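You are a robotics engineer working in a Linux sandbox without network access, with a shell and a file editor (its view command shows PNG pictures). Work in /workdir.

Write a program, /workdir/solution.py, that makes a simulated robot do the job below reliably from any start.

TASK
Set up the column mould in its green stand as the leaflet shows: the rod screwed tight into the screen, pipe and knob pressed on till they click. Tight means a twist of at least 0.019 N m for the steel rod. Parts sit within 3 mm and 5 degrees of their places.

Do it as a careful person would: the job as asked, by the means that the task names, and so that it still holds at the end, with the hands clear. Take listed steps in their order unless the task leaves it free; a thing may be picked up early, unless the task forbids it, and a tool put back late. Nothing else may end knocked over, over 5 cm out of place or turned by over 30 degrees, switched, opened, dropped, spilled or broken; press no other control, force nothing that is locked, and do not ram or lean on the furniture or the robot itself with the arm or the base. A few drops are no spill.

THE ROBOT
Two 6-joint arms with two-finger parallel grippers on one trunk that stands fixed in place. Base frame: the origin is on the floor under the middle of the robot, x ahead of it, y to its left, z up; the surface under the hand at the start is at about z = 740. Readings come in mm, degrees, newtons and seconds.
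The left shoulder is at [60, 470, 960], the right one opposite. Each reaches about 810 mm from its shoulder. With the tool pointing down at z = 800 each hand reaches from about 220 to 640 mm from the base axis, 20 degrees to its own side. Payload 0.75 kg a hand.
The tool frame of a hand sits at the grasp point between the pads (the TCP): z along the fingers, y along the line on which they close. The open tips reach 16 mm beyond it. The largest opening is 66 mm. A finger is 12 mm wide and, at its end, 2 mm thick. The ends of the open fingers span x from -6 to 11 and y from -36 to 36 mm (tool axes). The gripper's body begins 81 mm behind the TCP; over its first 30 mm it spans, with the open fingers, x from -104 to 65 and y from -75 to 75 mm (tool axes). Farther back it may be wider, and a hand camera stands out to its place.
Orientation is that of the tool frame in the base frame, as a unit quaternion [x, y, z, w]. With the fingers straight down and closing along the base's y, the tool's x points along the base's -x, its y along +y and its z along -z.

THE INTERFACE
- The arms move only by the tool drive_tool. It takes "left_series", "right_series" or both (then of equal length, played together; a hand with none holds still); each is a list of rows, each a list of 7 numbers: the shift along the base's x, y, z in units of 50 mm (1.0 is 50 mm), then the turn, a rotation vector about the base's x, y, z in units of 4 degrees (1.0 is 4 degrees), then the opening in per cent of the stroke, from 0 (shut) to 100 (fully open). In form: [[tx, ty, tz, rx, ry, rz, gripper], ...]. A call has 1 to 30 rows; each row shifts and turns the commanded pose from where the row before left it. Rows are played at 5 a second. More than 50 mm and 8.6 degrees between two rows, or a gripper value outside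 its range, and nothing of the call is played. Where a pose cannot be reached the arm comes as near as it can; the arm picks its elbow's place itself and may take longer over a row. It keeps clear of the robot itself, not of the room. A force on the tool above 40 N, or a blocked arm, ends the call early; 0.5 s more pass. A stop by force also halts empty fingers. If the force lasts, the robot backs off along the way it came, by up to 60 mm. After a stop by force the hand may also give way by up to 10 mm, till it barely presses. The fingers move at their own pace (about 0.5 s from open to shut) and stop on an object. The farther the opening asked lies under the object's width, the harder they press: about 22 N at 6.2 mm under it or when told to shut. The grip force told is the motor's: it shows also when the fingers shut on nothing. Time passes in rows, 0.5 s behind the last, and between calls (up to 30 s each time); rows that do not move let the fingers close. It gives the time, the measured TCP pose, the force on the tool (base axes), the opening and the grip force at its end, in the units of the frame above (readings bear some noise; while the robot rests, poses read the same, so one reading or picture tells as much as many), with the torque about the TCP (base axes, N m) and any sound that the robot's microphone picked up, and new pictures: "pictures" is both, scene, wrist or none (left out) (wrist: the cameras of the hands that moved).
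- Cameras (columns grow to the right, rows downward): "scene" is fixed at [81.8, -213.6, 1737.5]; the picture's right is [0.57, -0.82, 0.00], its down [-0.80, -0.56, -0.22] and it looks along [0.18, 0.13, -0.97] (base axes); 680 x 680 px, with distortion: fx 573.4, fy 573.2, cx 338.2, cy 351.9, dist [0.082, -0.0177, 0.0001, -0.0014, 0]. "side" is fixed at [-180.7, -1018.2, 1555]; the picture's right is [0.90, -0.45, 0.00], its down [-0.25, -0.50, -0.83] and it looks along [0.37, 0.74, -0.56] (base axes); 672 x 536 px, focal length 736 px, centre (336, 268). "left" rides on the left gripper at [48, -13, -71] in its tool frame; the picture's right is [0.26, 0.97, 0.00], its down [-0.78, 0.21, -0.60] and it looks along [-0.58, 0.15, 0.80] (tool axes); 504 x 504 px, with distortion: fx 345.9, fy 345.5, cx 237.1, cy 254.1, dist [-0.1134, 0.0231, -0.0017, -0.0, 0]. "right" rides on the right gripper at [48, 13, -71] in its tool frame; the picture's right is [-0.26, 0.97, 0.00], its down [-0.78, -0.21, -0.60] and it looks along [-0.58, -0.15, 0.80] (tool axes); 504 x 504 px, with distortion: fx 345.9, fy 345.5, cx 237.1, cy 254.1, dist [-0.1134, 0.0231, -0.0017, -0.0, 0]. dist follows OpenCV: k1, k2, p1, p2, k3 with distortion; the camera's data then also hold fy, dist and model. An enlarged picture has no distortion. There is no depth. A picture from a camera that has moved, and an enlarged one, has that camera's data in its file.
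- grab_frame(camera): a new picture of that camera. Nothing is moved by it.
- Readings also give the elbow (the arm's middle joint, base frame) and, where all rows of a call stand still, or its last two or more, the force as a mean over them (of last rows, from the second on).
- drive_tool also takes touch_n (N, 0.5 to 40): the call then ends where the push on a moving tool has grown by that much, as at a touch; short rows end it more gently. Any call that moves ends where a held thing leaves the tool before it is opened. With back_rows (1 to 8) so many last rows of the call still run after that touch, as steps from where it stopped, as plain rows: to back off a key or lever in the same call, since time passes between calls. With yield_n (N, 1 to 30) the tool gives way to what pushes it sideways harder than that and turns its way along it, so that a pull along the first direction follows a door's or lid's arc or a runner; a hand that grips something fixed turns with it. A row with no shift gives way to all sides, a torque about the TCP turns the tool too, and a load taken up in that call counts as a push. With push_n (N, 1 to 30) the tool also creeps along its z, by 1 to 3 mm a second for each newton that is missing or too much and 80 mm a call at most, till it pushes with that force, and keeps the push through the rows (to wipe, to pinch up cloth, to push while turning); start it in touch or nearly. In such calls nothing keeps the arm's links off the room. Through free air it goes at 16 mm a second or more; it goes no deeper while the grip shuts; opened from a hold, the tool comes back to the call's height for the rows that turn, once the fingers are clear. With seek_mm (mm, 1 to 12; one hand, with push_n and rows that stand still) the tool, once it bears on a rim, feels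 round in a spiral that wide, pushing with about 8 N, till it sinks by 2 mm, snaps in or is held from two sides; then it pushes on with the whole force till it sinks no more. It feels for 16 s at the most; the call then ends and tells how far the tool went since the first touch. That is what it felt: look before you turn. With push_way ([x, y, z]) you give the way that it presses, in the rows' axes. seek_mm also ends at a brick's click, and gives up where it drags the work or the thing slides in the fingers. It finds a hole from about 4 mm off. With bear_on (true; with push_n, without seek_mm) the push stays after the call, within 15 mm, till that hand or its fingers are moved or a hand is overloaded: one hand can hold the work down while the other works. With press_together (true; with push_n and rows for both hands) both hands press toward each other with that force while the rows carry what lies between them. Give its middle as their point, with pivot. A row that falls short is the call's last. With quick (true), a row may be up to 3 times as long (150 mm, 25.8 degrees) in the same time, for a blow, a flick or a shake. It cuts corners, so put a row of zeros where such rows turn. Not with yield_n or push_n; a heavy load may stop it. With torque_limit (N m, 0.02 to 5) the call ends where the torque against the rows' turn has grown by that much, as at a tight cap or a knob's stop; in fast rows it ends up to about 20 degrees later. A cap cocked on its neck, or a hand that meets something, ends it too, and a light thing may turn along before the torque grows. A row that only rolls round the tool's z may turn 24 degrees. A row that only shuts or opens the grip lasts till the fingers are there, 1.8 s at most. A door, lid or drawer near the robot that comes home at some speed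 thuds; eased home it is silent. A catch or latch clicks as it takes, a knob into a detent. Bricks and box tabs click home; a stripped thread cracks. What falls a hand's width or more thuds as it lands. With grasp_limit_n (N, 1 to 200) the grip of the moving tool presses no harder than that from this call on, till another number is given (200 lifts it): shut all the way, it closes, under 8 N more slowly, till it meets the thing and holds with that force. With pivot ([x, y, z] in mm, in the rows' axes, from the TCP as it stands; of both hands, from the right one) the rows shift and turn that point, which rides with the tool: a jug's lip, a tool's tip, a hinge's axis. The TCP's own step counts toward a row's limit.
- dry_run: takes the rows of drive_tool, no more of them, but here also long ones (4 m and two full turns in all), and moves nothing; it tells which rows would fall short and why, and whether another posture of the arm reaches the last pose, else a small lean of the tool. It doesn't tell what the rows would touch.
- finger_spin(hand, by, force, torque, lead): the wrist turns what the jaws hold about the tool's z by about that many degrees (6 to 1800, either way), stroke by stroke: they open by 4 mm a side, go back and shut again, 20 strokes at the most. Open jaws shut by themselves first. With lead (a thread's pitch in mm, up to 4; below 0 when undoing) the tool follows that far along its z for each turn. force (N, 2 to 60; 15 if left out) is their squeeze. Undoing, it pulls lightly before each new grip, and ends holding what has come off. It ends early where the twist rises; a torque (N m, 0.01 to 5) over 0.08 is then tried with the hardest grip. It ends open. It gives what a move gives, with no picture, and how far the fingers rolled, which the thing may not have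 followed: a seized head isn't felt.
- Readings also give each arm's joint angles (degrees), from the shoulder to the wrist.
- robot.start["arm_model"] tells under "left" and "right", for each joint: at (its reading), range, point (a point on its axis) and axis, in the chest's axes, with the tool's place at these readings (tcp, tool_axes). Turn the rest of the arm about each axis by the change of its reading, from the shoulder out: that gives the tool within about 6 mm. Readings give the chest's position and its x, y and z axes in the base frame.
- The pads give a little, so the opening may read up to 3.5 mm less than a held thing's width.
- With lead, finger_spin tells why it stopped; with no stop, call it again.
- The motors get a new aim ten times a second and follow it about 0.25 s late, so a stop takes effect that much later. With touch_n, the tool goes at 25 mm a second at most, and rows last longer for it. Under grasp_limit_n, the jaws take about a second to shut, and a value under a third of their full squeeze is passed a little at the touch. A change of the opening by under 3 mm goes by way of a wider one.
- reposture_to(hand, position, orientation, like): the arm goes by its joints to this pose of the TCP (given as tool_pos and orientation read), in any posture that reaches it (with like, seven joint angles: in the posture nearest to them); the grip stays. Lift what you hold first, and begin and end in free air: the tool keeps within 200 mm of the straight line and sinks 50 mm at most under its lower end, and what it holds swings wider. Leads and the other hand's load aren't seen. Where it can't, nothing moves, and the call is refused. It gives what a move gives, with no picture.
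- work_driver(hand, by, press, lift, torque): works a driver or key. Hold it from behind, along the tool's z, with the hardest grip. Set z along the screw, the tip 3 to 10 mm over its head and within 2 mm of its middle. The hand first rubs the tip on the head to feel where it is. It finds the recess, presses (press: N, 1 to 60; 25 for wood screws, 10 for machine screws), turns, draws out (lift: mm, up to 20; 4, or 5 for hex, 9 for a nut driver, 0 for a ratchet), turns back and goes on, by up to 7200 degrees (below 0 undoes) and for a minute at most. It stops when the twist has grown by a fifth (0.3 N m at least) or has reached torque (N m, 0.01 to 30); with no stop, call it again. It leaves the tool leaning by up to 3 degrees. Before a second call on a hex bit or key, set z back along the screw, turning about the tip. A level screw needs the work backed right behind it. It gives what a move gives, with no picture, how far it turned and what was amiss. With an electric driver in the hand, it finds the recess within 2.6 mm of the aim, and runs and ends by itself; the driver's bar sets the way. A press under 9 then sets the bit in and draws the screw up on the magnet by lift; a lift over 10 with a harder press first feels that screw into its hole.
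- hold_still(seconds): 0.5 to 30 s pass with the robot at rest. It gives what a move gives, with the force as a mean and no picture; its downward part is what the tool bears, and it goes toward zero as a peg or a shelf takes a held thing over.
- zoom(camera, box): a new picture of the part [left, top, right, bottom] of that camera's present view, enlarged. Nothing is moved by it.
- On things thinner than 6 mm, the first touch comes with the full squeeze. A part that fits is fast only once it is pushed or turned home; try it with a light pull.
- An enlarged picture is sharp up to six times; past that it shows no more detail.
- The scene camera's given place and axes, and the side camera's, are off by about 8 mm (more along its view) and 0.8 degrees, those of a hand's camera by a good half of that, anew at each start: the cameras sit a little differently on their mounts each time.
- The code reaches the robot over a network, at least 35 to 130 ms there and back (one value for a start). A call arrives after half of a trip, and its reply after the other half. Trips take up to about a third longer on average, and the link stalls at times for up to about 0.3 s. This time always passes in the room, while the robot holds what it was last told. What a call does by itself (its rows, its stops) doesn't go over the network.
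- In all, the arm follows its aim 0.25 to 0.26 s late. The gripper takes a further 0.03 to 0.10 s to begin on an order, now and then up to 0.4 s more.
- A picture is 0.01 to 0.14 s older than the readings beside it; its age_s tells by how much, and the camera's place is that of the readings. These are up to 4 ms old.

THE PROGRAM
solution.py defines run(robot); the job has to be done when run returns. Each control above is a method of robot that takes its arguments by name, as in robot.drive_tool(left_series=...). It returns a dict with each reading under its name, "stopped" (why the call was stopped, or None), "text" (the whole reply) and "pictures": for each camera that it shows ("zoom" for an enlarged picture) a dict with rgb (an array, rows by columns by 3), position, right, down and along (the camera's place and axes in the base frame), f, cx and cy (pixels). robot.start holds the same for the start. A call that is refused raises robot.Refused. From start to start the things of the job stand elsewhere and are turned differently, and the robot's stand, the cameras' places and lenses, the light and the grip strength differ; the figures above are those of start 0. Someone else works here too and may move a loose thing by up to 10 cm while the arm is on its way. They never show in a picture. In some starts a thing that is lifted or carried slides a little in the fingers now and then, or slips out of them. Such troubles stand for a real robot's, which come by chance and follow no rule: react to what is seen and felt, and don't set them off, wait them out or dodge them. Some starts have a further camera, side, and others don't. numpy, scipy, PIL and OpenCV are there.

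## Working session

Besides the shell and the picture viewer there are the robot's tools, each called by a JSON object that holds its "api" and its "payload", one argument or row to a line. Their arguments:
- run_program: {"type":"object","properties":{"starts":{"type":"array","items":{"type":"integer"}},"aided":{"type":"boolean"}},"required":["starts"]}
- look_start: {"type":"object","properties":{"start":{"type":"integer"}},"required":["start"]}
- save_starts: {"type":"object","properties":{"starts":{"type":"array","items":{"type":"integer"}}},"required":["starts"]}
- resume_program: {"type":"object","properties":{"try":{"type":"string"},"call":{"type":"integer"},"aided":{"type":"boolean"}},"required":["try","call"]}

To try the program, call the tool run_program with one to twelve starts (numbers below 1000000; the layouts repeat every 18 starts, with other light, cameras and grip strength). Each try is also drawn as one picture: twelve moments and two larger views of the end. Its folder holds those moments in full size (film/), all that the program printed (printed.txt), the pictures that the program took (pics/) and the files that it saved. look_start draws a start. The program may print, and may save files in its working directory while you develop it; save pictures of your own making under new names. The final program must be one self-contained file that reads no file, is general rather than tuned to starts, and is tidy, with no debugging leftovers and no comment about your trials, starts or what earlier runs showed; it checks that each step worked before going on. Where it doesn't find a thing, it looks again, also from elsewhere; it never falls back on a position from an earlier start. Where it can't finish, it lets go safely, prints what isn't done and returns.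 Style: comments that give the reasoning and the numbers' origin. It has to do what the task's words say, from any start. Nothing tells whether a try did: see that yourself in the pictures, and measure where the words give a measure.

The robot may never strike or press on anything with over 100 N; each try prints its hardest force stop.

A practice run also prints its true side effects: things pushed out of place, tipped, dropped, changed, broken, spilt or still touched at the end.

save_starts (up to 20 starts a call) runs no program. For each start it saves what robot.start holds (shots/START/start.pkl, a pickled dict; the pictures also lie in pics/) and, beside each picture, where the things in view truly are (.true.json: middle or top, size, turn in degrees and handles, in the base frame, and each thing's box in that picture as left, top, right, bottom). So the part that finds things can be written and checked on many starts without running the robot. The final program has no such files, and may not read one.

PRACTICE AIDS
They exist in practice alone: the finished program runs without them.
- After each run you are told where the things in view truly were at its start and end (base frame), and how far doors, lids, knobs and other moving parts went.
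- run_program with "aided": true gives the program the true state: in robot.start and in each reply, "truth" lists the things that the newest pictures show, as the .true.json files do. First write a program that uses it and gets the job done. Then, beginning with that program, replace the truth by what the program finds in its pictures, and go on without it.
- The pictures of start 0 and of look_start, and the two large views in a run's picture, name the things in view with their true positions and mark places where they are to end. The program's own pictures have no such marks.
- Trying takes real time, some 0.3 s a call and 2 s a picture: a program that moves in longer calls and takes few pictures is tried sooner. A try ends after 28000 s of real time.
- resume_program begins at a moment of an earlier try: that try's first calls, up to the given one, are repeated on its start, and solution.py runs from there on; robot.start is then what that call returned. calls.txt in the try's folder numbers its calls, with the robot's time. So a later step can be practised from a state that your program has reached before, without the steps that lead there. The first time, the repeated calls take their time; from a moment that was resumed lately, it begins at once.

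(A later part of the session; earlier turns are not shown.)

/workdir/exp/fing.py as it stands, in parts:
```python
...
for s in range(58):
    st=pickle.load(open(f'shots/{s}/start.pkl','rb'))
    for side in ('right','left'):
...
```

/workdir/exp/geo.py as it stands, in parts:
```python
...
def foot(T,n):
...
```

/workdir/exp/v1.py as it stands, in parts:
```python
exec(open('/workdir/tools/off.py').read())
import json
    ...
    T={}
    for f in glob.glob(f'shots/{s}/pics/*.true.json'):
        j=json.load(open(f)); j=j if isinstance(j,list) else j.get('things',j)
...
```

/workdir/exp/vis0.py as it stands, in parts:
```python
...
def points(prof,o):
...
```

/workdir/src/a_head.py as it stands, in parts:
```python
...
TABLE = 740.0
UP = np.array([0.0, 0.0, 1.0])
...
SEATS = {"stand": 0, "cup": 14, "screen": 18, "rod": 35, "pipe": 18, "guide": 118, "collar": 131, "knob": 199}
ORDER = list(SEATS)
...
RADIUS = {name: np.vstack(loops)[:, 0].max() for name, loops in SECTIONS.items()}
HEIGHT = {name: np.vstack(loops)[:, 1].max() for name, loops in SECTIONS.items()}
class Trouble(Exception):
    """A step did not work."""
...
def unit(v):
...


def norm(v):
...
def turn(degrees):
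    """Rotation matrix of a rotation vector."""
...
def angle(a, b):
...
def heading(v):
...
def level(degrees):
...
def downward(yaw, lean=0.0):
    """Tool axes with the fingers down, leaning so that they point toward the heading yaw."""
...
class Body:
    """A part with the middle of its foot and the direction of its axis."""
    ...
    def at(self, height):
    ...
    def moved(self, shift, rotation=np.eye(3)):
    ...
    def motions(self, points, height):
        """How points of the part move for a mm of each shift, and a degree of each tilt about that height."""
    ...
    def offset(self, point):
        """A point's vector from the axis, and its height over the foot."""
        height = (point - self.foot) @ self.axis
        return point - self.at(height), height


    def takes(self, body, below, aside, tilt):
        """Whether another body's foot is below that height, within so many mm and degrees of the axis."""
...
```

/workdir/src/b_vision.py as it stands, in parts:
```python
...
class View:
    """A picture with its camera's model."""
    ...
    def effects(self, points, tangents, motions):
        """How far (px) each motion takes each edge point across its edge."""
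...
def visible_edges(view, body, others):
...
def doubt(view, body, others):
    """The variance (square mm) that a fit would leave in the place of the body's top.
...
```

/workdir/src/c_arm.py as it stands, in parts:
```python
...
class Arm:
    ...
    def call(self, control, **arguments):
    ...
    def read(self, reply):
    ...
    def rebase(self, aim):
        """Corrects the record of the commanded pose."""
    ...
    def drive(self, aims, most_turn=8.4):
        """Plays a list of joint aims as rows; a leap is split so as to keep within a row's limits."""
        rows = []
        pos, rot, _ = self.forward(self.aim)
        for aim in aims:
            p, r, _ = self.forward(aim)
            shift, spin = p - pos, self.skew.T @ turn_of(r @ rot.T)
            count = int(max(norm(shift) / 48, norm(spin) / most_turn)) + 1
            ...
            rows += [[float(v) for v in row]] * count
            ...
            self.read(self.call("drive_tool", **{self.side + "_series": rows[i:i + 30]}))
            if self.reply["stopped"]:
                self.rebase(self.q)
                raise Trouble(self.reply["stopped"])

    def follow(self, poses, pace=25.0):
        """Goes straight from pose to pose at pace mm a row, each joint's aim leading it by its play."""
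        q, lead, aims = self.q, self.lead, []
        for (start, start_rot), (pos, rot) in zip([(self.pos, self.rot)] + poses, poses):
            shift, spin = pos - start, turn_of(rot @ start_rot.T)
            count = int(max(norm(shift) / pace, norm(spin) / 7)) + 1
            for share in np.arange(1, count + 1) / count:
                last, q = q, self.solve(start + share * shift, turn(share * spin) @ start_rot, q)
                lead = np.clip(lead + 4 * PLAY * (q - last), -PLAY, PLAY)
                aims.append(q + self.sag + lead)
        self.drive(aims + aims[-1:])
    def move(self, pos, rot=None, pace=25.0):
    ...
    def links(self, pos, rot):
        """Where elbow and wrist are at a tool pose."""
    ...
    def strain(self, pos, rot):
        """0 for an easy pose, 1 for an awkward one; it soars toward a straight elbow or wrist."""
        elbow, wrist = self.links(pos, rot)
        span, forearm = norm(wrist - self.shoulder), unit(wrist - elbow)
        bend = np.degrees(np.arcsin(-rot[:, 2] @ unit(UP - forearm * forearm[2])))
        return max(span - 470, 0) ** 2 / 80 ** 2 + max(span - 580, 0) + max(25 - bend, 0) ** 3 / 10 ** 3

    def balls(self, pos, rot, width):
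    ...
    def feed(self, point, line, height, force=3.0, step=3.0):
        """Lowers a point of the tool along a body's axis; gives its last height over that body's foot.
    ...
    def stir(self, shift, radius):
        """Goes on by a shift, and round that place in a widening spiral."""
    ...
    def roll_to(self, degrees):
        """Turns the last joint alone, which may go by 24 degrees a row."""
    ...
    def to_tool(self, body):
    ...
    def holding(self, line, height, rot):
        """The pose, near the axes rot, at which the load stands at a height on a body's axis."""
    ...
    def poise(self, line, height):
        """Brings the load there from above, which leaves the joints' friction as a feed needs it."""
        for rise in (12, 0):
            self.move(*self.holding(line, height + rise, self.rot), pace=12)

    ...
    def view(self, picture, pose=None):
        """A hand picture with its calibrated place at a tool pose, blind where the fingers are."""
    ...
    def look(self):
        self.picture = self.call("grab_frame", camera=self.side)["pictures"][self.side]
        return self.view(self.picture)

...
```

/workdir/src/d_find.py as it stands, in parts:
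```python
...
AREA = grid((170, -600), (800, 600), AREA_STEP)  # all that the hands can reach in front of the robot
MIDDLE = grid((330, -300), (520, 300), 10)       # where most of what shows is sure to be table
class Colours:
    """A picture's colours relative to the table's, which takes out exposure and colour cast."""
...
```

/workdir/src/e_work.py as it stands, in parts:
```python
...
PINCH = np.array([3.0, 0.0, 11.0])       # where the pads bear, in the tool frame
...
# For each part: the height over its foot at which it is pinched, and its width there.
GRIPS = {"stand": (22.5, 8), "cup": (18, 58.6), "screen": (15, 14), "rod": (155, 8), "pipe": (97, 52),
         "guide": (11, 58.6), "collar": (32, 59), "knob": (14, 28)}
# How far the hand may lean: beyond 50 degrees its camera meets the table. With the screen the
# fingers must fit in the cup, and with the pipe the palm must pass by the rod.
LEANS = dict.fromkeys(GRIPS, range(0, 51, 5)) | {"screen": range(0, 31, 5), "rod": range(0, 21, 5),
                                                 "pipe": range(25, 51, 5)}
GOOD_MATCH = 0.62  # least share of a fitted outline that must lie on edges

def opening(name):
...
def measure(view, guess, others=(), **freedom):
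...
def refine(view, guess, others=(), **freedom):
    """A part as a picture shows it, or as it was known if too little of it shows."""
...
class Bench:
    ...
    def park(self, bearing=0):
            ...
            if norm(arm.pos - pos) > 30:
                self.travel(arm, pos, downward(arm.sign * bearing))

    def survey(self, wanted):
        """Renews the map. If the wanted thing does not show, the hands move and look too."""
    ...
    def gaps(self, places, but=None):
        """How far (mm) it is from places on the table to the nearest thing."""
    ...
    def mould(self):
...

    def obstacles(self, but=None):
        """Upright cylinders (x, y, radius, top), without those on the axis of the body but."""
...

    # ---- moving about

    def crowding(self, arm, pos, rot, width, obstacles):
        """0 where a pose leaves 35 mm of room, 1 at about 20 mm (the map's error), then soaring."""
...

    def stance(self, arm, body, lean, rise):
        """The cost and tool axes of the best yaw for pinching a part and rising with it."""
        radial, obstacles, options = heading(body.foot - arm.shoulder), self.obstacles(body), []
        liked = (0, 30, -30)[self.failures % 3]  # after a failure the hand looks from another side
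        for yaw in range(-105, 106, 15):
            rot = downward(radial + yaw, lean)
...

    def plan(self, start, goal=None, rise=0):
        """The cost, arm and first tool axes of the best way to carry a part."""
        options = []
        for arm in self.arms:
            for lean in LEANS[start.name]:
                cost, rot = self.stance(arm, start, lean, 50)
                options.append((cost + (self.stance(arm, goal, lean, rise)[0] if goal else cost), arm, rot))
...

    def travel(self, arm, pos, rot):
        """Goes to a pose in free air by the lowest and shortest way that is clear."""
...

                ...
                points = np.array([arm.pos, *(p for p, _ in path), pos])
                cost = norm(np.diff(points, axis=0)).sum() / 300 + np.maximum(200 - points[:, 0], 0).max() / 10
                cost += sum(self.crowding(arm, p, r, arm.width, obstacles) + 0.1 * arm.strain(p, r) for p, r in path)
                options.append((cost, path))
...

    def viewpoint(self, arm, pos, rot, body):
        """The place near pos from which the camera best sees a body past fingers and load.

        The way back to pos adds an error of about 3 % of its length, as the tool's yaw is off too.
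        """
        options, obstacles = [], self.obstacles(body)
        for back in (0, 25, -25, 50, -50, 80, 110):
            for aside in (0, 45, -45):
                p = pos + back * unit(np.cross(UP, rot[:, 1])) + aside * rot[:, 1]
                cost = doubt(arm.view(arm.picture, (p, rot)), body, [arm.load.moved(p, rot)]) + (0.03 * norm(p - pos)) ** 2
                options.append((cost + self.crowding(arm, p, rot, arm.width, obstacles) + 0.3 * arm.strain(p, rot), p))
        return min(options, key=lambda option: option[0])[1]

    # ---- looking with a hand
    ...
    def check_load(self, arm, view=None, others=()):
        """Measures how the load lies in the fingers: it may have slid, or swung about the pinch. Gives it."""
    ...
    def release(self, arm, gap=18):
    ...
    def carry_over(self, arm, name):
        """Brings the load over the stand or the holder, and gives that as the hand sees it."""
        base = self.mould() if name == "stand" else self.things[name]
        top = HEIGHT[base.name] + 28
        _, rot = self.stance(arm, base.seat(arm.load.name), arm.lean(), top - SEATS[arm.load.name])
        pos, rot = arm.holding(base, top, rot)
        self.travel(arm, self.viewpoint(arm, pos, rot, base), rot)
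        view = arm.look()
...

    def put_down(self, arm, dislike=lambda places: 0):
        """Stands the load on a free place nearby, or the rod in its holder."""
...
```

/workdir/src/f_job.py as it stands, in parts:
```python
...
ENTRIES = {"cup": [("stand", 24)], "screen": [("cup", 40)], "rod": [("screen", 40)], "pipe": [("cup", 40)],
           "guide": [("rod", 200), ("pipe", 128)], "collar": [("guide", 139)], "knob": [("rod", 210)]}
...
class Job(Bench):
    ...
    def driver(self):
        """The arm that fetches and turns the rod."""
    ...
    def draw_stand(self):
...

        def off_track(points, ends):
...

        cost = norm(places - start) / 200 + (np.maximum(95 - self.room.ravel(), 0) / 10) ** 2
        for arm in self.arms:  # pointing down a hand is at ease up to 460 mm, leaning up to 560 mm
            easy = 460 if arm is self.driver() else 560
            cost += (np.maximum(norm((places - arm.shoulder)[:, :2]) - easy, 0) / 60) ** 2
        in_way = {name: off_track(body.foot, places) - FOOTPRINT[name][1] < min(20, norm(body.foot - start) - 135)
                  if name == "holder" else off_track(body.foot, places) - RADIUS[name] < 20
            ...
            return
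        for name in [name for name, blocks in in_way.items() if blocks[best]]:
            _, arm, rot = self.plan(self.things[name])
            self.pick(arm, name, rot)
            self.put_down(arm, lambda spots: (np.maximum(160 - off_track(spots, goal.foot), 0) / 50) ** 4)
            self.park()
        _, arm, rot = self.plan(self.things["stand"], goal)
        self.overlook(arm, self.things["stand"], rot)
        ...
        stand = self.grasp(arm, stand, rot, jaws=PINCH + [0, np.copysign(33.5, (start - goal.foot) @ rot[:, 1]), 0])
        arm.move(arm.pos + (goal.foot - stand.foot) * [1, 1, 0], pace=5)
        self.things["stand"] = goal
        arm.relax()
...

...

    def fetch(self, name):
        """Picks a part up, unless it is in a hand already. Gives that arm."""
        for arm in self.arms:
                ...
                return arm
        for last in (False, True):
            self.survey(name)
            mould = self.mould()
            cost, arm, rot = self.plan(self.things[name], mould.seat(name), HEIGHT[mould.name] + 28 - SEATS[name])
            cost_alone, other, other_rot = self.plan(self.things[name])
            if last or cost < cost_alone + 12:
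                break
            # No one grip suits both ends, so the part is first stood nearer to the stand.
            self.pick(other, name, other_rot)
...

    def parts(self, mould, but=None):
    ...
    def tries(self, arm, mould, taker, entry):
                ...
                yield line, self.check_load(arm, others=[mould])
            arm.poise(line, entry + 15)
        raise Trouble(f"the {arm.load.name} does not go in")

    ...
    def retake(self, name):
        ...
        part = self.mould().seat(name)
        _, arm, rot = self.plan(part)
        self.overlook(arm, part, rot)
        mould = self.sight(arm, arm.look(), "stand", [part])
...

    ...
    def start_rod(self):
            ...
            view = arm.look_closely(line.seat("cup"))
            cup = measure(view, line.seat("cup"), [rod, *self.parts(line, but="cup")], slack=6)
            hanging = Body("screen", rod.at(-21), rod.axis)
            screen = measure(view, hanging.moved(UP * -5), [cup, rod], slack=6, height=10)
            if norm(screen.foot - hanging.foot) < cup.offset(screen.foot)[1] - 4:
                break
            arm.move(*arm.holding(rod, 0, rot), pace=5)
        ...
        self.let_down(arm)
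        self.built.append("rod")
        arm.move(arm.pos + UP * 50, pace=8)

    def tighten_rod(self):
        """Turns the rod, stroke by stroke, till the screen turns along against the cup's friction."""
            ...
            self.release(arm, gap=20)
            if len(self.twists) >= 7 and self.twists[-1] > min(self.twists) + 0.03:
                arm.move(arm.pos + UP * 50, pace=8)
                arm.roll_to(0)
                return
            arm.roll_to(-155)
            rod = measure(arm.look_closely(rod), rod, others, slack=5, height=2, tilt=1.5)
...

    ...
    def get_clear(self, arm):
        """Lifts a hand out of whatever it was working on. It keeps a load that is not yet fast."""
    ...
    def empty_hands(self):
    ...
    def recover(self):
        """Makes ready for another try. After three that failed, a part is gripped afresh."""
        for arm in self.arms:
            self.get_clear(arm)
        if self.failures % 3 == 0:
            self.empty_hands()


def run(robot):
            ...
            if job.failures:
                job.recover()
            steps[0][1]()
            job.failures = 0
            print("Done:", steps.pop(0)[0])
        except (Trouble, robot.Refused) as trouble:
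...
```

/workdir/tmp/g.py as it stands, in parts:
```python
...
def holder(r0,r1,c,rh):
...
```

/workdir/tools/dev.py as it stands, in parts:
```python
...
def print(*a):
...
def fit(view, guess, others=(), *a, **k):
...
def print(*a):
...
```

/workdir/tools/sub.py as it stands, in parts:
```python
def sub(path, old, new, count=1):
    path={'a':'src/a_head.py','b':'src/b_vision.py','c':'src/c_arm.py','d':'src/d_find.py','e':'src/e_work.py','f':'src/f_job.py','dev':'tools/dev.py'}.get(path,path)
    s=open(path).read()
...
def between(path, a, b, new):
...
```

View /workdir/runs/039_start2/film.png

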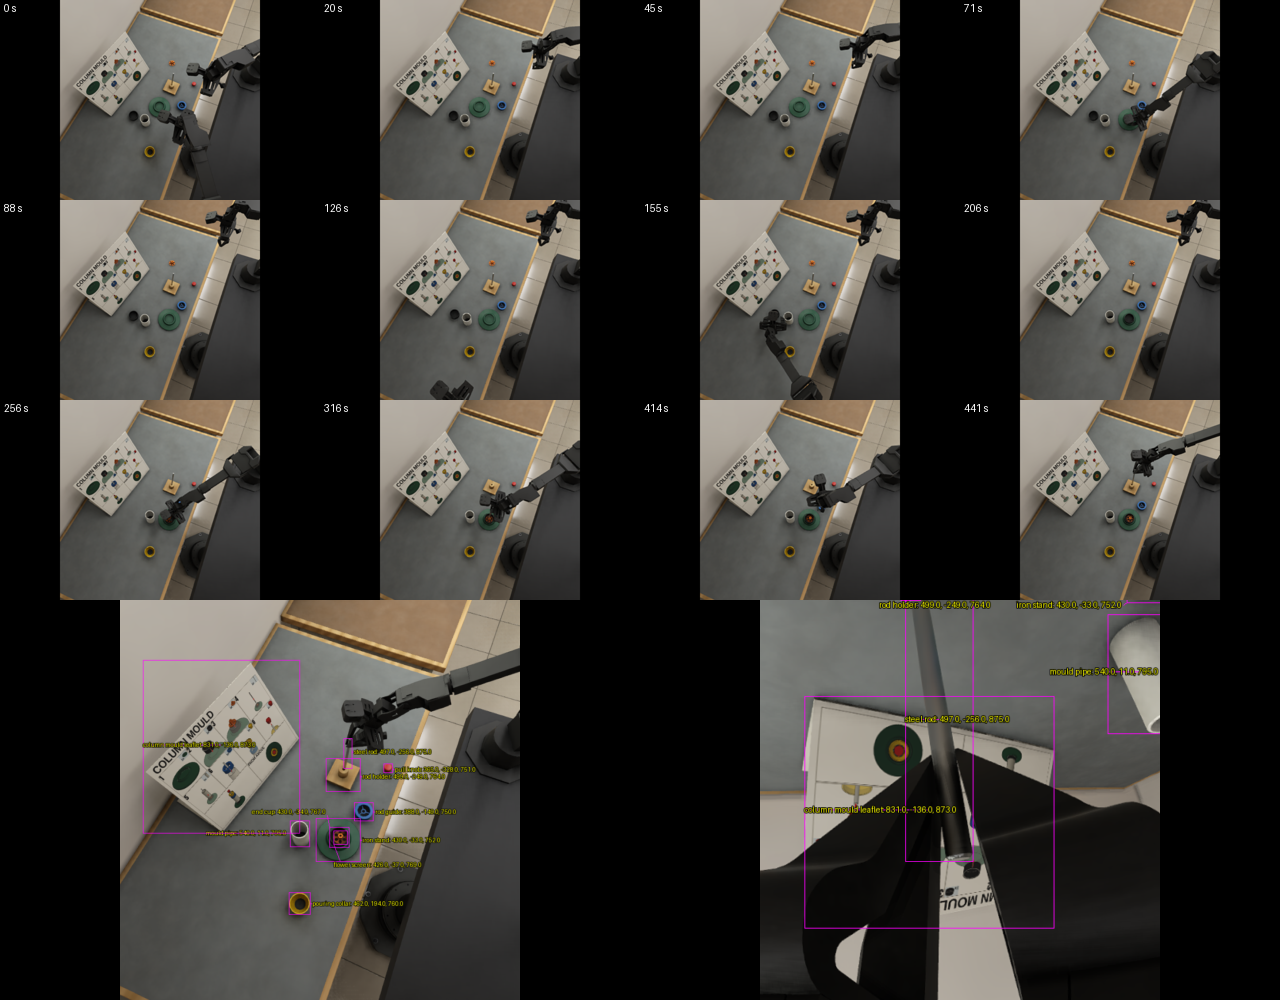

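```bash
cd /workdir && mkdir -p old/v6 && cp src/* tools/dev.py old/v6/ && cat tools/sub.py && python3 - <<'EOF'
import re
def sub(f, a, b):
    s = open(f).read(); assert s.count(a) == 1, (f, a, s.count(a)); open(f, 'w').write(s.replace(a, b))
A, C, E, F = 'src/a_head.py', 'src/c_arm.py', 'src/e_work.py', 'src/f_job.py'
sub(A, "        return point - self.at(height), height\n\n\n", "        return point - self.at(height), height\n\n")
sub(C, '''        """0 for an easy pose, 1 for an awkward one; it soars toward a straight elbow or wrist."""
        elbow, wrist = self.links(pos, rot)
        span, forearm = norm(wrist - self.shoulder), unit(wrist - elbow)
        bend = np.degrees(np.arcsin(-rot[:, 2] @ unit(UP - forearm * forearm[2])))
        return max(span - 470, 0) ** 2 / 80 ** 2 + max(span - 580, 0) + max(25 - bend, 0) ** 3 / 10 ** 3
''', '''        """0 for an easy pose, 1 for an awkward one.

        It soars toward a straight elbow or wrist, toward the robot's own deck, and toward the
        shoulder's stop, which keeps the upper arm 9 degrees above level.
        """
        elbow, wrist = self.links(pos, rot)
        span, forearm = norm(wrist - self.shoulder), unit(wrist - elbow)
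        bend = np.degrees(np.arcsin(-rot[:, 2] @ unit(UP - forearm * forearm[2])))
        beyond = np.maximum([span - 580, (200 - pos[0]) / 10, 5 * (angle(elbow - self.shoulder, UP) - 77)], 0)
        return max(span - 470, 0) ** 2 / 80 ** 2 + max(25 - bend, 0) ** 3 / 10 ** 3 + beyond.sum()
''')
sub(C, "        for rise in (12, 0):\n", "        for rise in (10, 0):\n")
sub(E, '"rod": (155, 8)', '"rod": (120, 8)')
sub(E, '''# How far the hand may lean: beyond 50 degrees its camera meets the table. With the screen the
# fingers must fit in the cup, and with the pipe the palm must pass by the rod.
LEANS = dict.fromkeys(GRIPS, range(0, 51, 5)) | {"screen": range(0, 31, 5), "rod": range(0, 21, 5),
                                                 "pipe": range(25, 51, 5)}
''', '''# How far the hand may lean: beyond 50 degrees its camera meets the table. At the mould the camera
# must also see where the part goes, and with the pipe the palm must pass by the rod.
ANY_LEAN = (0, 50)
LEANS = {"stand": ANY_LEAN, "cup": ANY_LEAN, "screen": (0, 30), "rod": (0, 15), "pipe": (25, 35),
         "guide": (0, 20), "collar": (0, 35), "knob": (0, 35)}
''')
sub(E, '''        liked = (0, 30, -30)[self.failures % 3]  # after a failure the hand looks from another side
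''', '''        # After a failure the hand looks from another side. With the rod it must have room to turn.
        liked = (0, 30, -30)[self.failures % 3] + 45 * (body.name == "rod")
''')
sub(E, '''        """The cost, arm and first tool axes of the best way to carry a part."""
        options = []
        for arm in self.arms:
            for lean in LEANS[start.name]:
''', '''        """The cost, arm and first tool axes of the best way to carry a part to a goal, or just to take it."""
        options, (least, most) = [], LEANS[start.name] if goal else ANY_LEAN
        for arm in self.arms:
            for lean in range(least, most + 1, 5):
''')
sub(E, '''                cost = norm(np.diff(points, axis=0)).sum() / 300 + np.maximum(200 - points[:, 0], 0).max() / 10
''', '''                cost = norm(np.diff(points, axis=0)).sum() / 300
''')
sub(E, '''        """The place near pos from which the camera best sees a body past fingers and load.

        The way back to pos adds an error of about 3 % of its length, as the tool's yaw is off too.
        """
        options, obstacles = [], self.obstacles(body)
        for back in (0, 25, -25, 50, -50, 80, 110):
            for aside in (0, 45, -45):
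                p = pos + back * unit(np.cross(UP, rot[:, 1])) + aside * rot[:, 1]
                cost = doubt(arm.view(arm.picture, (p, rot)), body, [arm.load.moved(p, rot)]) + (0.03 * norm(p - pos)) ** 2
                options.append((cost + self.crowding(arm, p, rot, arm.width, obstacles) + 0.3 * arm.strain(p, rot), p))
        return min(options, key=lambda option: option[0])[1]
''', '''        """The place near pos from which the camera best sees a body past fingers and load."""
        best, least, obstacles = pos, np.inf, self.obstacles(body)
        for aside in (0, 50, -50, 100, -100):
            for back in (0, 25, -25, 50, -50, 85, 120, 160):
                p = pos + back * unit(np.cross(UP, rot[:, 1])) + aside * rot[:, 1]
                cost = norm(p - pos) / 30 + self.crowding(arm, p, rot, arm.width, obstacles) + 0.3 * arm.strain(p, rot)
                if cost < least:
                    cost += doubt(arm.view(arm.picture, (p, rot)), body, [arm.load.moved(p, rot)])
                if cost < least:
                    best, least = p, cost
        return best
''')
EOF
grep -n "def draw_stand" -A45 src/f_job.py | head -5; python3 - <<'EOF'
import pickle,glob,json
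j=json.load(open(glob.glob('/workdir/shots/2/pics/*scene*.true.json')[0])); print(j if isinstance(j,list) else j.keys())
EOF
grep -h "out of reach" runs/039_*/out.txt | cut -c1-330 | head -8
```

```text
def sub(path, old, new, count=1):
    path={'a':'src/a_head.py','b':'src/b_vision.py','c':'src/c_arm.py','d':'src/d_find.py','e':'src/e_work.py','f':'src/f_job.py','dev':'tools/dev.py'}.get(path,path)
    s=open(path).read()
    assert old in s, (path, old)
    open(path,'w').write(s.replace(old,new,count))
def between(path, a, b, new):
    path={'a':'src/a_head.py','b':'src/b_vision.py','c':'src/c_arm.py','d':'src/d_find.py','e':'src/e_work.py','f':'src/f_job.py','dev':'tools/dev.py'}.get(path,path)
    s=open(path).read(); i=s.index(a); j=s.index(b,i+1) if b else len(s)
    open(path,'w').write(s[:i]+new+s[j:])
42:    def draw_stand(self):
43-        """Slides the stand, too heavy to lift, to where a hand can turn the rod from straight above."""
44-        self.empty_hands()
45-        self.survey("stand")
46-        start, places = self.things["stand"].foot, (AREA + self.bias).reshape(-1, 3)
dict_keys(['time_s', 'things'])
[349]    !! drive_tool stopped=None ['right hand out of reach, approached as far as the arm can: row 6 (row 6: joint 5 at its end (1 is at the shoulder); short by 7.0 mm and 7.0 degrees)']
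[424]    !! drive_tool stopped=None ['right hand out of reach, approached as far as the arm can: row 6 (row 6: joint 4, 6 at its end (1 is at the shoulder); short by 30.0 mm and 6.0 degrees)']
[425]    !! drive_tool stopped=None ['right hand out of reach, approached as far as the arm can: row 1 (row 1: joint 4, 6 at its end (1 is at the shoulder); short by 4.0 mm and 7.0 degrees)']
[426]    !! drive_tool stopped=None ["right hand out of reach, approached as far as the arm can: row 2 (row 2: the arm can't take that pose from this posture; short by 32.0 mm and 7.0 degrees)"]
[427]    !! drive_tool stopped=None ["right hand out of reach, approached as far as the arm can: row 1 (row 1: the arm can't take that pose from this posture; short by 9.0 mm and 5.0 degrees)"]
[57]    !! drive_tool stopped=None ['left hand out of reach, approached as far as the arm can: row 1 (row 1: joint 2 at its end (1 is at the shoulder); short by 8.0 mm and 1.0 degrees)']
[60]    !! drive_tool stopped=None ['left hand out of reach, approached as far as the arm can: row 1 (row 1: joint 2 at its end (1 is at the shoulder); short by 8.0 mm and 0.0 degrees)']
[64]    !! drive_tool stopped=None ['left hand out of reach, approached as far as the arm can: row 1 (row 1: joint 2 at its end (1 is at the shoulder); short by 4.0 mm and 0.0 degrees)']
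```

```bash
cd /workdir && python3 - <<'EOF'
exec(open('tools/sub.py').read())
sub('c', '''            if self.reply["stopped"]:
                self.rebase(self.q)
                raise Trouble(self.reply["stopped"])
''', '''            if self.reply["stopped"]:
                self.rebase(self.q)
                raise Trouble(self.reply["stopped"])
        if "out of reach" in self.reply["text"]:  # the commanded pose then stays where the arm got to
            self.rebase(self.q)

    def unwind(self):
        """Takes the present pose anew if the forearm has rolled over on the way past a straight wrist."""
        if abs(self.q[3]) > 90:
            like = [*self.reply[self.side + "_joint angles"][:4], 0, 90, 0]
            self.read(self.call("reposture_to", hand=self.side, position=self.reply[self.side + "_tool_pos"],
                                orientation=self.reply[self.side + "_orientation"], like=like))
            self.rebase(self.q)
''')
sub('e', '''                self.travel(arm, pos, downward(arm.sign * bearing))
''', '''                self.travel(arm, pos, downward(arm.sign * bearing))
                arm.unwind()
''')
between('e', '    def plan(self', '    def travel(', '''    def plan(self, start, goal=None):
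        """The cost, arm and first tool axes of the best way to carry a part to a goal, or just to take it."""
        options, (least, most) = [], LEANS[start.name] if goal else ANY_LEAN
        for arm in self.arms:
            for lean in range(least, most + 1, 5):
                cost, rot = self.stance(arm, start, lean)
                options.append((cost + (self.stance(arm, goal, lean)[0] if goal else cost), arm, rot))
        return min(options, key=lambda option: option[0])

''')
sub('e', '''    def stance(self, arm, body, lean, rise):
        """The cost and tool axes of the best yaw for pinching a part and rising with it."""
        radial, obstacles, options = heading(body.foot - arm.shoulder), self.obstacles(body), []
''', '''    def rise(self, body):
        """How far a part must be lifted to be well clear of what it stands in or on."""
        tops = [top for x, y, _, top in self.obstacles(name=body.name) if norm(body.foot[:2] - (x, y)) <= 25]
        return max([TABLE, *tops]) + 28 - body.foot[2]

    def stance(self, arm, body, lean):
        """The cost and tool axes of the best yaw for pinching a part and rising with it."""
        radial, rise, obstacles, options = heading(body.foot - arm.shoulder), self.rise(body), self.obstacles(body), []
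''')
between('e', '    def obstacles(self', '    # ---- moving about', '''    def obstacles(self, place=None, name=None):
        """Upright cylinders (x, y, radius, top), but for those at a place or of a name."""
        bodies = [*self.things.values(), *(self.mould().seat(part) for part in self.built[1:])]
        steps = {"stand": [(70, 12), (40, 24)], "holder": [(64, 16), (18, 48)]}
        return np.array([(0, 0, 0, 0)] + [
            (*body.foot[:2], radius, body.foot[2] + height)
            for body in bodies if body.name != name and (place is None or norm((body.foot - place)[:2]) > 25)
            for radius, height in steps.get(body.name, [(RADIUS[body.name], HEIGHT[body.name])])])

''')
sub('e', "self.rise(body), self.obstacles(body), []", "self.rise(body), self.obstacles(body.foot), []")
sub('e', "pos, np.inf, self.obstacles(body)", "pos, np.inf, self.obstacles(body.foot)")
sub('e', '''        top = HEIGHT[base.name] + 28
        _, rot = self.stance(arm, base.seat(arm.load.name), arm.lean(), top - SEATS[arm.load.name])
        pos, rot = arm.holding(base, top, rot)
''', '''        seat = base.seat(arm.load.name)
        pos, rot = arm.holding(seat, self.rise(seat), self.stance(arm, seat, arm.lean())[1])
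''')
between('e', '    def put_down(self', None, '''    def free_place(self, arm, name, dislike):
        """Where a hand can best stand a part, so that it can be brought to the mould from there."""
        places, room = (AREA + self.bias)[::6, ::6].reshape(-1, 3), self.room[::6, ::6].ravel()
        costs = (np.maximum(RADIUS[name] + 45 - room, 0) / 10) ** 2 + norm(places - arm.pos) / 200
        costs += (np.maximum(RADIUS[name] + 120 - self.gaps(places), 0) / 55) ** 4 + dislike(places)
        seat = self.mould().seat(name)
        best, least, ideal = None, np.inf, self.plan(seat, seat)[0] / 2
        for cost, place in sorted(zip(costs, places), key=lambda option: option[0])[:120]:
            spot = Body(name, place, UP)
            if cost < least:
                cost += self.stance(arm, spot, arm.lean())[0]
            if cost < least:
                cost += self.plan(spot, seat)[0] - ideal
            if cost < least:
                best, least = spot, cost
        return best

    def put_down(self, arm, dislike=lambda places: 0):
        """Stands the load on a free place, or the rod in its holder."""
        name = arm.load.name
        if name == "rod":
            spot = Body(name, self.carry_over(arm, "holder").at(16), UP)
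            arm.poise(spot, 45)
            arm.feed(arm.load.foot, spot, 20)
            arm.stir(UP * -10, 2.5)  # the shoulder above the thread catches on the hole's edge
        else:
            spot = self.free_place(arm, name, dislike)
            self.travel(arm, *arm.holding(spot, 30, self.stance(arm, spot, arm.lean())[1]))
            self.check_load(arm)
            arm.poise(spot, 18)
        if arm.feed(arm.load.foot, spot, -30, force=1, step=6) > 20:
            raise Trouble(f"the {name} could not be put down")
        self.release(arm)
        self.things[name] = spot
        arm.move(arm.pos + UP * (HEIGHT[name] - GRIPS[name][0] + 35), pace=10)
''')
sub('f', "np.maximum(95 - self.room.ravel(), 0) / 10", "np.maximum(85 - self.room.ravel(), 0) / 5")
sub('f', '''        for arm in self.arms:  # pointing down a hand is at ease up to 460 mm, leaning up to 560 mm
            easy = 460 if arm is self.driver() else 560
            cost += (np.maximum(norm((places - arm.shoulder)[:, :2]) - easy, 0) / 60) ** 2
''', '''        for arm in self.arms:  # pointing down a hand is at ease up to 460 mm, leaning up to 560 mm
            far = np.maximum(norm((places - arm.shoulder)[:, :2]) - (460 if arm is self.driver() else 560), 0) / 60
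            cost += far ** 2 + (arm is self.driver()) * far ** 6
''')
sub('f', '''        for name in [name for name, blocks in in_way.items() if blocks[best]]:
            _, arm, rot = self.plan(self.things[name])
            self.pick(arm, name, rot)
            self.put_down(arm, lambda spots: (np.maximum(160 - off_track(spots, goal.foot), 0) / 50) ** 4)
            self.park()
''', '''        for name in [name for name, blocks in in_way.items() if blocks[best]]:
            self.shift(name, lambda spots: (np.maximum(160 - off_track(spots, goal.foot), 0) / 50) ** 4)
''')
sub('f', '''        arm.move(arm.pos + (goal.foot - stand.foot) * [1, 1, 0], pace=5)
''', '''        way = (goal.foot - stand.foot) * [1, 1, 0]
        arm.move(arm.pos + way + 12 * unit(way), pace=5)  # under that pull the soft joints trail by 12 mm
''')
sub('f', '''    def draw_stand(self):
''', '''    def shift(self, name, *dislike):
        """Stands a loose part elsewhere."""
        _, arm, rot = self.plan(self.things[name])
        self.pick(arm, name, rot)
        self.put_down(arm, *dislike)
        self.park()

    def draw_stand(self):
''')
between('f', "        for last in (False, True):\n", "        self.pick(arm, name, rot)\n        return arm", '''        self.survey(name)
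        self.make_way(self.things[name])
        cost, arm, rot = self.plan(self.things[name], self.mould().seat(name))
        if name != "rod" and cost > self.plan(self.things[name])[0] + 12:  # no one grip suits both ends
            self.shift(name)
            _, arm, rot = self.plan(self.things[name], self.mould().seat(name))
''')
sub('f', '''    def fetch(self, name):
''', '''    def make_way(self, part):
        """Moves loose parts that keep the hands from this one."""
        cost = self.plan(part)[0]
        for name, body in list(self.things.items()):
            if cost > 15 and name not in (part.name, "stand", "holder", "rod") and norm(body.foot - part.foot) < 200:
                del self.things[name]
                without, self.things[name] = self.plan(part)[0], body
                if without + self.plan(body)[0] < cost - 10:
                    self.shift(name, lambda spots: (np.maximum(260 - norm(spots - part.foot), 0) / 50) ** 2)
                    cost = without

    def fetch(self, name):
''')
sub('f', "_, arm, rot = self.plan(part)\n", "_, arm, rot = self.plan(part, part)\n")
sub('f', '''            cup = measure(view, line.seat("cup"), [rod, *self.parts(line, but="cup")], slack=6)
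            hanging = Body("screen", rod.at(-21), rod.axis)
            screen = measure(view, hanging.moved(UP * -5), [cup, rod], slack=6, height=10)
            if norm(screen.foot - hanging.foot) < cup.offset(screen.foot)[1] - 4:
''', '''            cup = refine(view, line.seat("cup"), [rod, *self.parts(line, but="cup")], slack=6)
            hanging = Body("screen", rod.at(-21), rod.axis)
            screen, share = fit(view, hanging.moved(UP * -5), [cup, rod], slack=6, height=10)
            if share > GOOD_MATCH and norm(screen.foot - hanging.foot) < cup.offset(screen.foot)[1] - 4:
''')
sub('f', '''        self.built.append("rod")
        arm.move(arm.pos + UP * 50, pace=8)
''', '''        self.built.append("rod")
        arm.move(arm.pos + UP * 80, pace=8)
''')
sub('f', '''                arm.move(arm.pos + UP * 50, pace=8)
                arm.roll_to(0)
''', '''                arm.roll_to(0)
                arm.move(arm.pos + UP * 80, pace=8)
''')
sub('f', "min(self.twists) + 0.03", "min(self.twists) + 0.025")
sub('f', "arm.poise(line, entry + 15)", "arm.poise(line, entry + 11)")
sub('f', '''        """Makes ready for another try. After three that failed, a part is gripped afresh."""
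        for arm in self.arms:
            self.get_clear(arm)
        if self.failures % 3 == 0:
            self.empty_hands()
''', '''        """Makes ready for another try. After three that failed, a part that can stand is gripped afresh."""
        for arm in self.arms:
            self.get_clear(arm)
            if self.failures == 3 and arm.load and arm.load.name != "rod":
                self.put_down(arm)
''')
sub('f', '''            job.recover()
        job.park()
''', '''            job.recover()
            job.empty_hands()
        job.park()
''')
EOF
cat > exp/plansim.py <<'EOF'
# planning only, on true places
exec(open('/workdir/tools/off.py').read())
import json, time
np.set_printoptions(precision=0)
class R: pass
def desc(j, arm, body, rot):
    pos = body.at(GRIPS[body.name][0]) - rot @ PINCH; ob = j.obstacles(body.foot)
    return f"{arm.side[0]} r{norm((body.foot-arm.shoulder)[:2]):.0f} L{angle(rot[:,2],-UP):.0f} y{(heading(rot[:,1])-90-heading(body.foot-arm.shoulder)+180)%360-180:.0f} s{arm.strain(pos,rot):.0f}/{arm.strain(pos+UP*j.rise(body),rot):.0f} c{j.crowding(arm,pos,rot,opening(body.name),ob):.0f}"
class Stop(Exception): pass
class Sim(Job):
    def survey(self, w): pass
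    def park(self, b=0): pass
    def overlook(self, arm, body, rot): raise Stop
    def plan(self, a, b=None):
        if b and a.name == 'stand': self.goal = b
        return super().plan(a, b)
    def pick(self, arm, name, rot):
        b = self.things[name]; print('  ', name, b.foot[:2], desc(self, arm, b, rot), end=' -> ')
        arm.pos, arm.rot = b.at(GRIPS[name][0]) - rot @ PINCH, rot; arm.load = arm.to_tool(b); del self.things[name]
    def put_down(self, arm, dislike=lambda p: 0):
        n = arm.load.name; s = self.free_place(arm, n, dislike); print('PUT', s.foot[:2], desc(self, arm, s, self.stance(arm, s, arm.lean())[1])); self.things[n] = s; arm.load = None
for s in map(int, sys.argv[1:]):
    r = R(); r.start = pickle.load(open(f'shots/{s}/start.pkl', 'rb')); j = Sim(r); t0 = time.time()
    for f in glob.glob(f'shots/{s}/pics/*.true.json'):
        for t in json.load(open(f))['things']:
            n = t['name'].split()[-1]
            if n != 'leaflet': j.things[n] = Body(n, np.r_[t['centre'][:2], TABLE + 16 * (n == 'rod')], UP)
    room = Colours(View(r.start['pictures']['scene']), MIDDLE).room(j.things.values())
    hull = np.zeros(room.shape, np.uint8); n, lab, st, _ = cv2.connectedComponentsWithStats((room > 20).astype(np.uint8)); big = np.isin(lab, 1 + np.flatnonzero(st[1:, 4] > 1500))
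    cv2.fillConvexPoly(hull, cv2.convexHull(np.argwhere(big)[:, ::-1].astype(np.int32)), 1); j.room = (cv2.distanceTransform(np.pad(hull, 1), cv2.DIST_L2, 5)[1:-1, 1:-1] * 5 + 20) * hull
    print(s, 'stand', j.things['stand'].foot[:2], 'edge x', AREA[np.argmax(hull[:, 115]), 0, 0] - 20)
    try: j.draw_stand()
    except Stop: j.things['stand'] = j.goal
    print('   goal', j.things['stand'].foot[:2], [int(norm((j.things['stand'].foot - a.shoulder)[:2])) for a in j.arms])
    for name in ORDER[1:]:
        arm = j.fetch(name); seat = j.mould().seat(name); print(desc(j, arm, seat, j.stance(arm, seat, arm.lean())[1])); arm.load = None; j.built.append(name)
    print('   cpu', round(time.time() - t0))
EOF
(python3 exp/plansim.py 0 1 2 3 4 5 6 7 8 > tmp/p1.txt 2>&1 & python3 exp/plansim.py 9 10 11 12 13 14 15 16 17 > tmp/p2.txt 2>&1; wait); cat tmp/p1.txt tmp/p2.txt | grep -E "stand|goal|PUT|Error|line|s[3-9]|s[0-9][0-9]|/[3-9]|/[0-9][0-9]|c[2-9]|c[0-9][0-9]"; grep -h cpu tmp/p?.txt | tr -d '\n'
```

```text
0 stand [402. -37.] edge x 180.0
   pipe [253. -13.] r r496 L10 y0 s0/0 c0 -> PUT [ 590. -330.] r r548 L10 y0 s0/1 c0
   goal [280. -55.] [569, 469]
1 stand [478.  -4.] edge x 220.0
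   collar [324. -20.] r r522 L15 y0 s0/0 c0 -> PUT [ 560. -270.] r r538 L15 y0 s0/0 c0
   goal [300. -20.] [545, 509]
2 stand [520. -86.] edge x 170.0
   guide [ 388. -149.] r r459 L0 y0 s0/0 c0 -> PUT [ 440. -390.] r r388 L0 y0 s0/0 c0
   goal [280. -55.] [569, 469]
   pipe [558.  43.] l r656 L40 y0 s0/1 c0 -> PUT [590. 300.] l r557 L40 y45 s0/0 c0
   cup [648.  33.] l r733 L50 y0 s10/2 c0 -> l r569 L50 y60 s0/0 c0
3 stand [419.   3.] edge x 210.0
   knob [258. -81.] r r436 L0 y0 s0/0 c0 -> PUT [ 260. -270.] r r283 L0 y0 s0/0 c0
   goal [305. -65.] [588, 473]
4 stand [535.  41.] edge x 250.0
   guide [450. -97.] r r540 L20 y-30 s0/0 c0 -> PUT [290. 240.] r r746 L20 y0 s173/161 c0
   goal [355. -70.] [615, 497]
   guide [290. 240.] l r325 L20 y-75 s0/0 c0 -> l r615 L20 y0 s1/14 c0
5 stand [457.  19.] edge x 150.0
   cup [316. -73.] r r472 L0 y0 s0/0 c0 -> PUT [470. 180.] r r768 L0 y-105 s263/254 c0
   goal [290. -60.] [578, 470]
6 stand [594. -55.] edge x 305.0
   cup [ 405. -169.] r r458 L0 y0 s0/0 c0 -> PUT [ 530. -480.] r r470 L0 y0 s0/0 c0
   goal [385. -85.] [643, 503]
   pipe [527. 183.] l r548 L20 y0 s0/0 c0 -> PUT [530. 210.] l r537 L20 y0 s0/0 c0
   pipe [530. 210.] l r537 L35 y30 s0/0 c0 -> l r643 L35 y0 s1/22 c0
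7 stand [427.  49.] edge x 210.0
   goal [290.  40.] [487, 559]
8 stand [288. -54.] edge x 170.0
   goal [288. -54.] [571, 474]
9 stand [532. -97.] edge x 220.0
   cup [379. -32.] r r542 L15 y0 s0/0 c0 -> PUT [ 380. -420.] r r324 L15 y-60 s0/0 c0
   goal [300. -40.] [563, 492]
10 stand [314. 166.] edge x 220.0
   cup [264. -96.] r r426 L0 y15 s0/0 c0 -> PUT [ 320. -420.] r r265 L0 y0 s0/0 c0
   goal [300. -50.] [572, 483]
11 stand [327.  44.] edge x 200.0
   cup [ 314. -121.] r r432 L0 y0 s0/0 c0 -> PUT [ 320. -270.] r r328 L0 y-45 s0/0 c0
   goal [280. -50.] [564, 474]
12 stand [500. -54.] edge x 200.0
   goal [285. -50.] [566, 476]
13 stand [425. -71.] edge x 240.0
   goal [320. -60.] [590, 485]
14 stand [497. -52.] edge x 220.0
   goal [300. -40.] [563, 492]
15 stand [364. -25.] edge x 170.0
   goal [280. -55.] [569, 469]
16 stand [359. -23.] edge x 185.0
   goal [280. -55.] [569, 469]
17 stand [315.  84.] edge x 185.0
   knob [254. -93.] r r424 L0 y0 s0/0 c0 -> PUT [ 260. -270.] r r283 L0 y0 s0/0 c0
   goal [265. -50.] [559, 467]
   cpu 4   cpu 10   cpu 9   cpu 5   cpu 5   cpu 5   cpu 11   cpu 3   cpu 3   cpu 8   cpu 6   cpu 6   cpu 3   cpu 3   cpu 3   cpu 3   cpu 3   cpu 13
```

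```bash
cd /workdir && cat > exp/v2.py <<'EOF'
exec(open('/workdir/tools/off.py').read())
class R: pass
r=R(); r.start=pickle.load(open('shots/16/start.pkl','rb'))
j=Job(r); a=j.arms[0]; a.picture=r.start['pictures']['left']
j.things['stand']=Body('stand',np.array([290,-55,740.]),UP)
def cov(view, body, others, h):
    points, tangents, outline = visible_edges(view, body, others)
    e = view.effects(points, tangents, body.motions(points, h))[outline] / 1
    return outline.sum(), np.sqrt(np.diag(np.linalg.inv(e.T @ e + np.diag([0.02, 0.02, 0.02, 1, 1]))))
for name,last,entry,opts in [('pipe','rod',40,[(25,97),(25,102),(30,95),(35,95),(35,88),(40,95),(40,80),(45,72),(50,62)]),('guide','pipe',200,[(0,11),(10,11),(15,11),(20,11),(25,11),(30,11)]),('collar','guide',139,[(0,32),(20,32),(35,32),(45,32)]),('knob','collar',210,[(0,14),(20,14),(35,14),(45,14)]),('rod','screen',40,[(10,120),(15,120),(20,120)])]:
    j.built=ORDER[:ORDER.index(last)+1]; m=j.mould()
    for L,h in opts:
        rot=downward(0,L); b=Body(name,m.at(entry+8),UP); a.pos=b.at(h)-rot@PINCH; a.rot=rot; a.load=a.to_tool(b); a.width=GRIPS[name][1]-1.5
        v=a.view(a.picture); t=m.seat(ENTRIES[name][0][0])
        s=f"{name} {L} {h} {cov(v,m,[b],entry)} taker n {visible_edges(v,t,[b,*j.parts(m,but=t.name)])[2].sum()}"
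        seat=m.seat(name); pos,rot=a.holding(seat,j.rise(seat),j.stance(a,seat,L)[1]); p=j.viewpoint(a,pos,rot,m)
        print(s,'| vp',(p-pos)@np.c_[unit(np.cross(UP,rot[:,1])),rot[:,1]],cov(a.view(a.picture,(p,rot)),m,[a.load.moved(p,rot)],entry))
EOF
python3 exp/v2.py
```

```text
pipe 25 97 (np.int64(22), array([1.64, 1.18, 0.91, 0.91, 0.97])) taker n 14 | vp [160. 100.] (np.int64(59), array([0.39, 1.23, 2.06, 0.5 , 0.46]))
pipe 25 102 (np.int64(22), array([1.63, 1.18, 0.94, 0.91, 0.97])) taker n 9 | vp [160. 100.] (np.int64(58), array([0.38, 1.29, 2.15, 0.52, 0.46]))
pipe 30 95 (np.int64(20), array([1.96, 1.29, 1.21, 0.92, 0.96])) taker n 5 | vp [160. 100.] (np.int64(38), array([0.83, 2.47, 3.23, 0.64, 0.66]))
pipe 35 95 (np.int64(17), array([2.06, 0.79, 1.59, 0.58, 0.94])) taker n 0 | vp [ 160. -100.] (np.int64(38), array([2.62, 1.63, 3.97, 0.63, 0.69]))
pipe 35 88 (np.int64(21), array([1.84, 0.63, 1.23, 0.48, 0.93])) taker n 3 | vp [ 160. -100.] (np.int64(42), array([2.49, 1.54, 3.73, 0.62, 0.66]))
pipe 40 95 (np.int64(8), array([3.69, 1.77, 3.25, 0.96, 0.98])) taker n 0 | vp [ 160. -100.] (np.int64(27), array([1.79, 3.61, 4.62, 0.81, 0.79]))
pipe 40 80 (np.int64(15), array([2.33, 0.87, 1.53, 0.51, 0.95])) taker n 3 | vp [ 160. -100.] (np.int64(31), array([1.78, 3.39, 4.31, 0.6 , 0.8 ]))
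pipe 45 72 (np.int64(12), array([3.06, 1.9 , 1.93, 0.94, 0.96])) taker n 3 | vp [ 160. -100.] (np.int64(23), array([1.13, 4.63, 4.71, 0.96, 0.77]))
pipe 50 62 (np.int64(11), array([3.32, 2.13, 1.9 , 0.92, 0.96])) taker n 5 | vp [ 160. -100.] (np.int64(11), array([2.43, 5.29, 4.86, 0.98, 0.98]))
guide 0 11 (np.int64(128), array([0.19, 0.18, 0.39, 0.07, 0.09])) taker n 29 | vp [-25. -50.] (np.int64(128), array([0.19, 0.25, 0.45, 0.09, 0.1 ]))
guide 10 11 (np.int64(118), array([0.18, 0.14, 0.42, 0.07, 0.11])) taker n 38 | vp [25.  0.] (np.int64(113), array([0.23, 0.28, 0.56, 0.1 , 0.09]))
guide 15 11 (np.int64(110), array([0.19, 0.14, 0.39, 0.08, 0.14])) taker n 42 | vp [0. 0.] (np.int64(99), array([0.19, 0.22, 0.46, 0.13, 0.11]))
guide 20 11 (np.int64(90), array([0.22, 0.15, 0.35, 0.09, 0.15])) taker n 46 | vp [25.  0.] (np.int64(105), array([0.18, 0.24, 0.54, 0.13, 0.11]))
guide 25 11 (np.int64(74), array([0.33, 0.2 , 0.34, 0.13, 0.18])) taker n 47 | vp [25.  0.] (np.int64(103), array([0.19, 0.26, 0.45, 0.15, 0.11]))
guide 30 11 (np.int64(49), array([0.87, 0.7 , 0.52, 0.47, 0.58])) taker n 49 | vp [ 25. -50.] (np.int64(107), array([0.29, 0.21, 0.42, 0.11, 0.15]))
collar 0 32 (np.int64(169), array([0.08, 0.06, 0.23, 0.05, 0.07])) taker n 101 | vp [-25. -50.] (np.int64(196), array([0.07, 0.14, 0.42, 0.09, 0.1 ]))
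collar 20 32 (np.int64(146), array([0.09, 0.05, 0.21, 0.06, 0.11])) taker n 113 | vp [25.  0.] (np.int64(151), array([0.12, 0.18, 0.46, 0.14, 0.11]))
collar 35 32 (np.int64(129), array([0.1 , 0.05, 0.13, 0.15, 0.19])) taker n 124 | vp [ 50. -50.] (np.int64(140), array([0.25, 0.22, 0.41, 0.14, 0.19]))
collar 45 32 (np.int64(142), array([0.11, 0.04, 0.1 , 0.18, 0.19])) taker n 143 | vp [  50. -100.] (np.int64(129), array([0.44, 0.09, 0.42, 0.33, 0.3 ]))
knob 0 14 (np.int64(274), array([0.09, 0.08, 0.25, 0.05, 0.06])) taker n 30 | vp [ -0. -50.] (np.int64(322), array([0.09, 0.12, 0.24, 0.05, 0.05]))
knob 20 14 (np.int64(229), array([0.1 , 0.08, 0.17, 0.07, 0.1 ])) taker n 60 | vp [0. 0.] (np.int64(181), array([0.12, 0.14, 0.22, 0.12, 0.1 ]))
knob 35 14 (np.int64(93), array([0.24, 0.2 , 0.17, 0.2 , 0.23])) taker n 72 | vp [25.  0.] (np.int64(147), array([0.15, 0.16, 0.22, 0.16, 0.15]))
knob 45 14 (np.int64(59), array([0.62, 0.46, 0.22, 0.44, 0.52])) taker n 76 | vp [50. -0.] (np.int64(132), array([0.16, 0.23, 0.22, 0.18, 0.19]))
rod 10 120 (np.int64(70), array([0.24, 0.27, 0.4 , 0.3 , 0.34])) taker n 66 | vp [25. -0.] (np.int64(95), array([0.19, 0.22, 0.39, 0.29, 0.28]))
rod 15 120 (np.int64(51), array([0.93, 0.81, 0.55, 0.72, 0.71])) taker n 49 | vp [25. -0.] (np.int64(88), array([0.18, 0.2 , 0.44, 0.27, 0.28]))
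rod 20 120 (np.int64(44), array([1.41, 1.02, 0.78, 0.86, 0.94])) taker n 36 | vp [50.  0.] (np.int64(96), array([0.2 , 0.2 , 0.39, 0.25, 0.25]))
```

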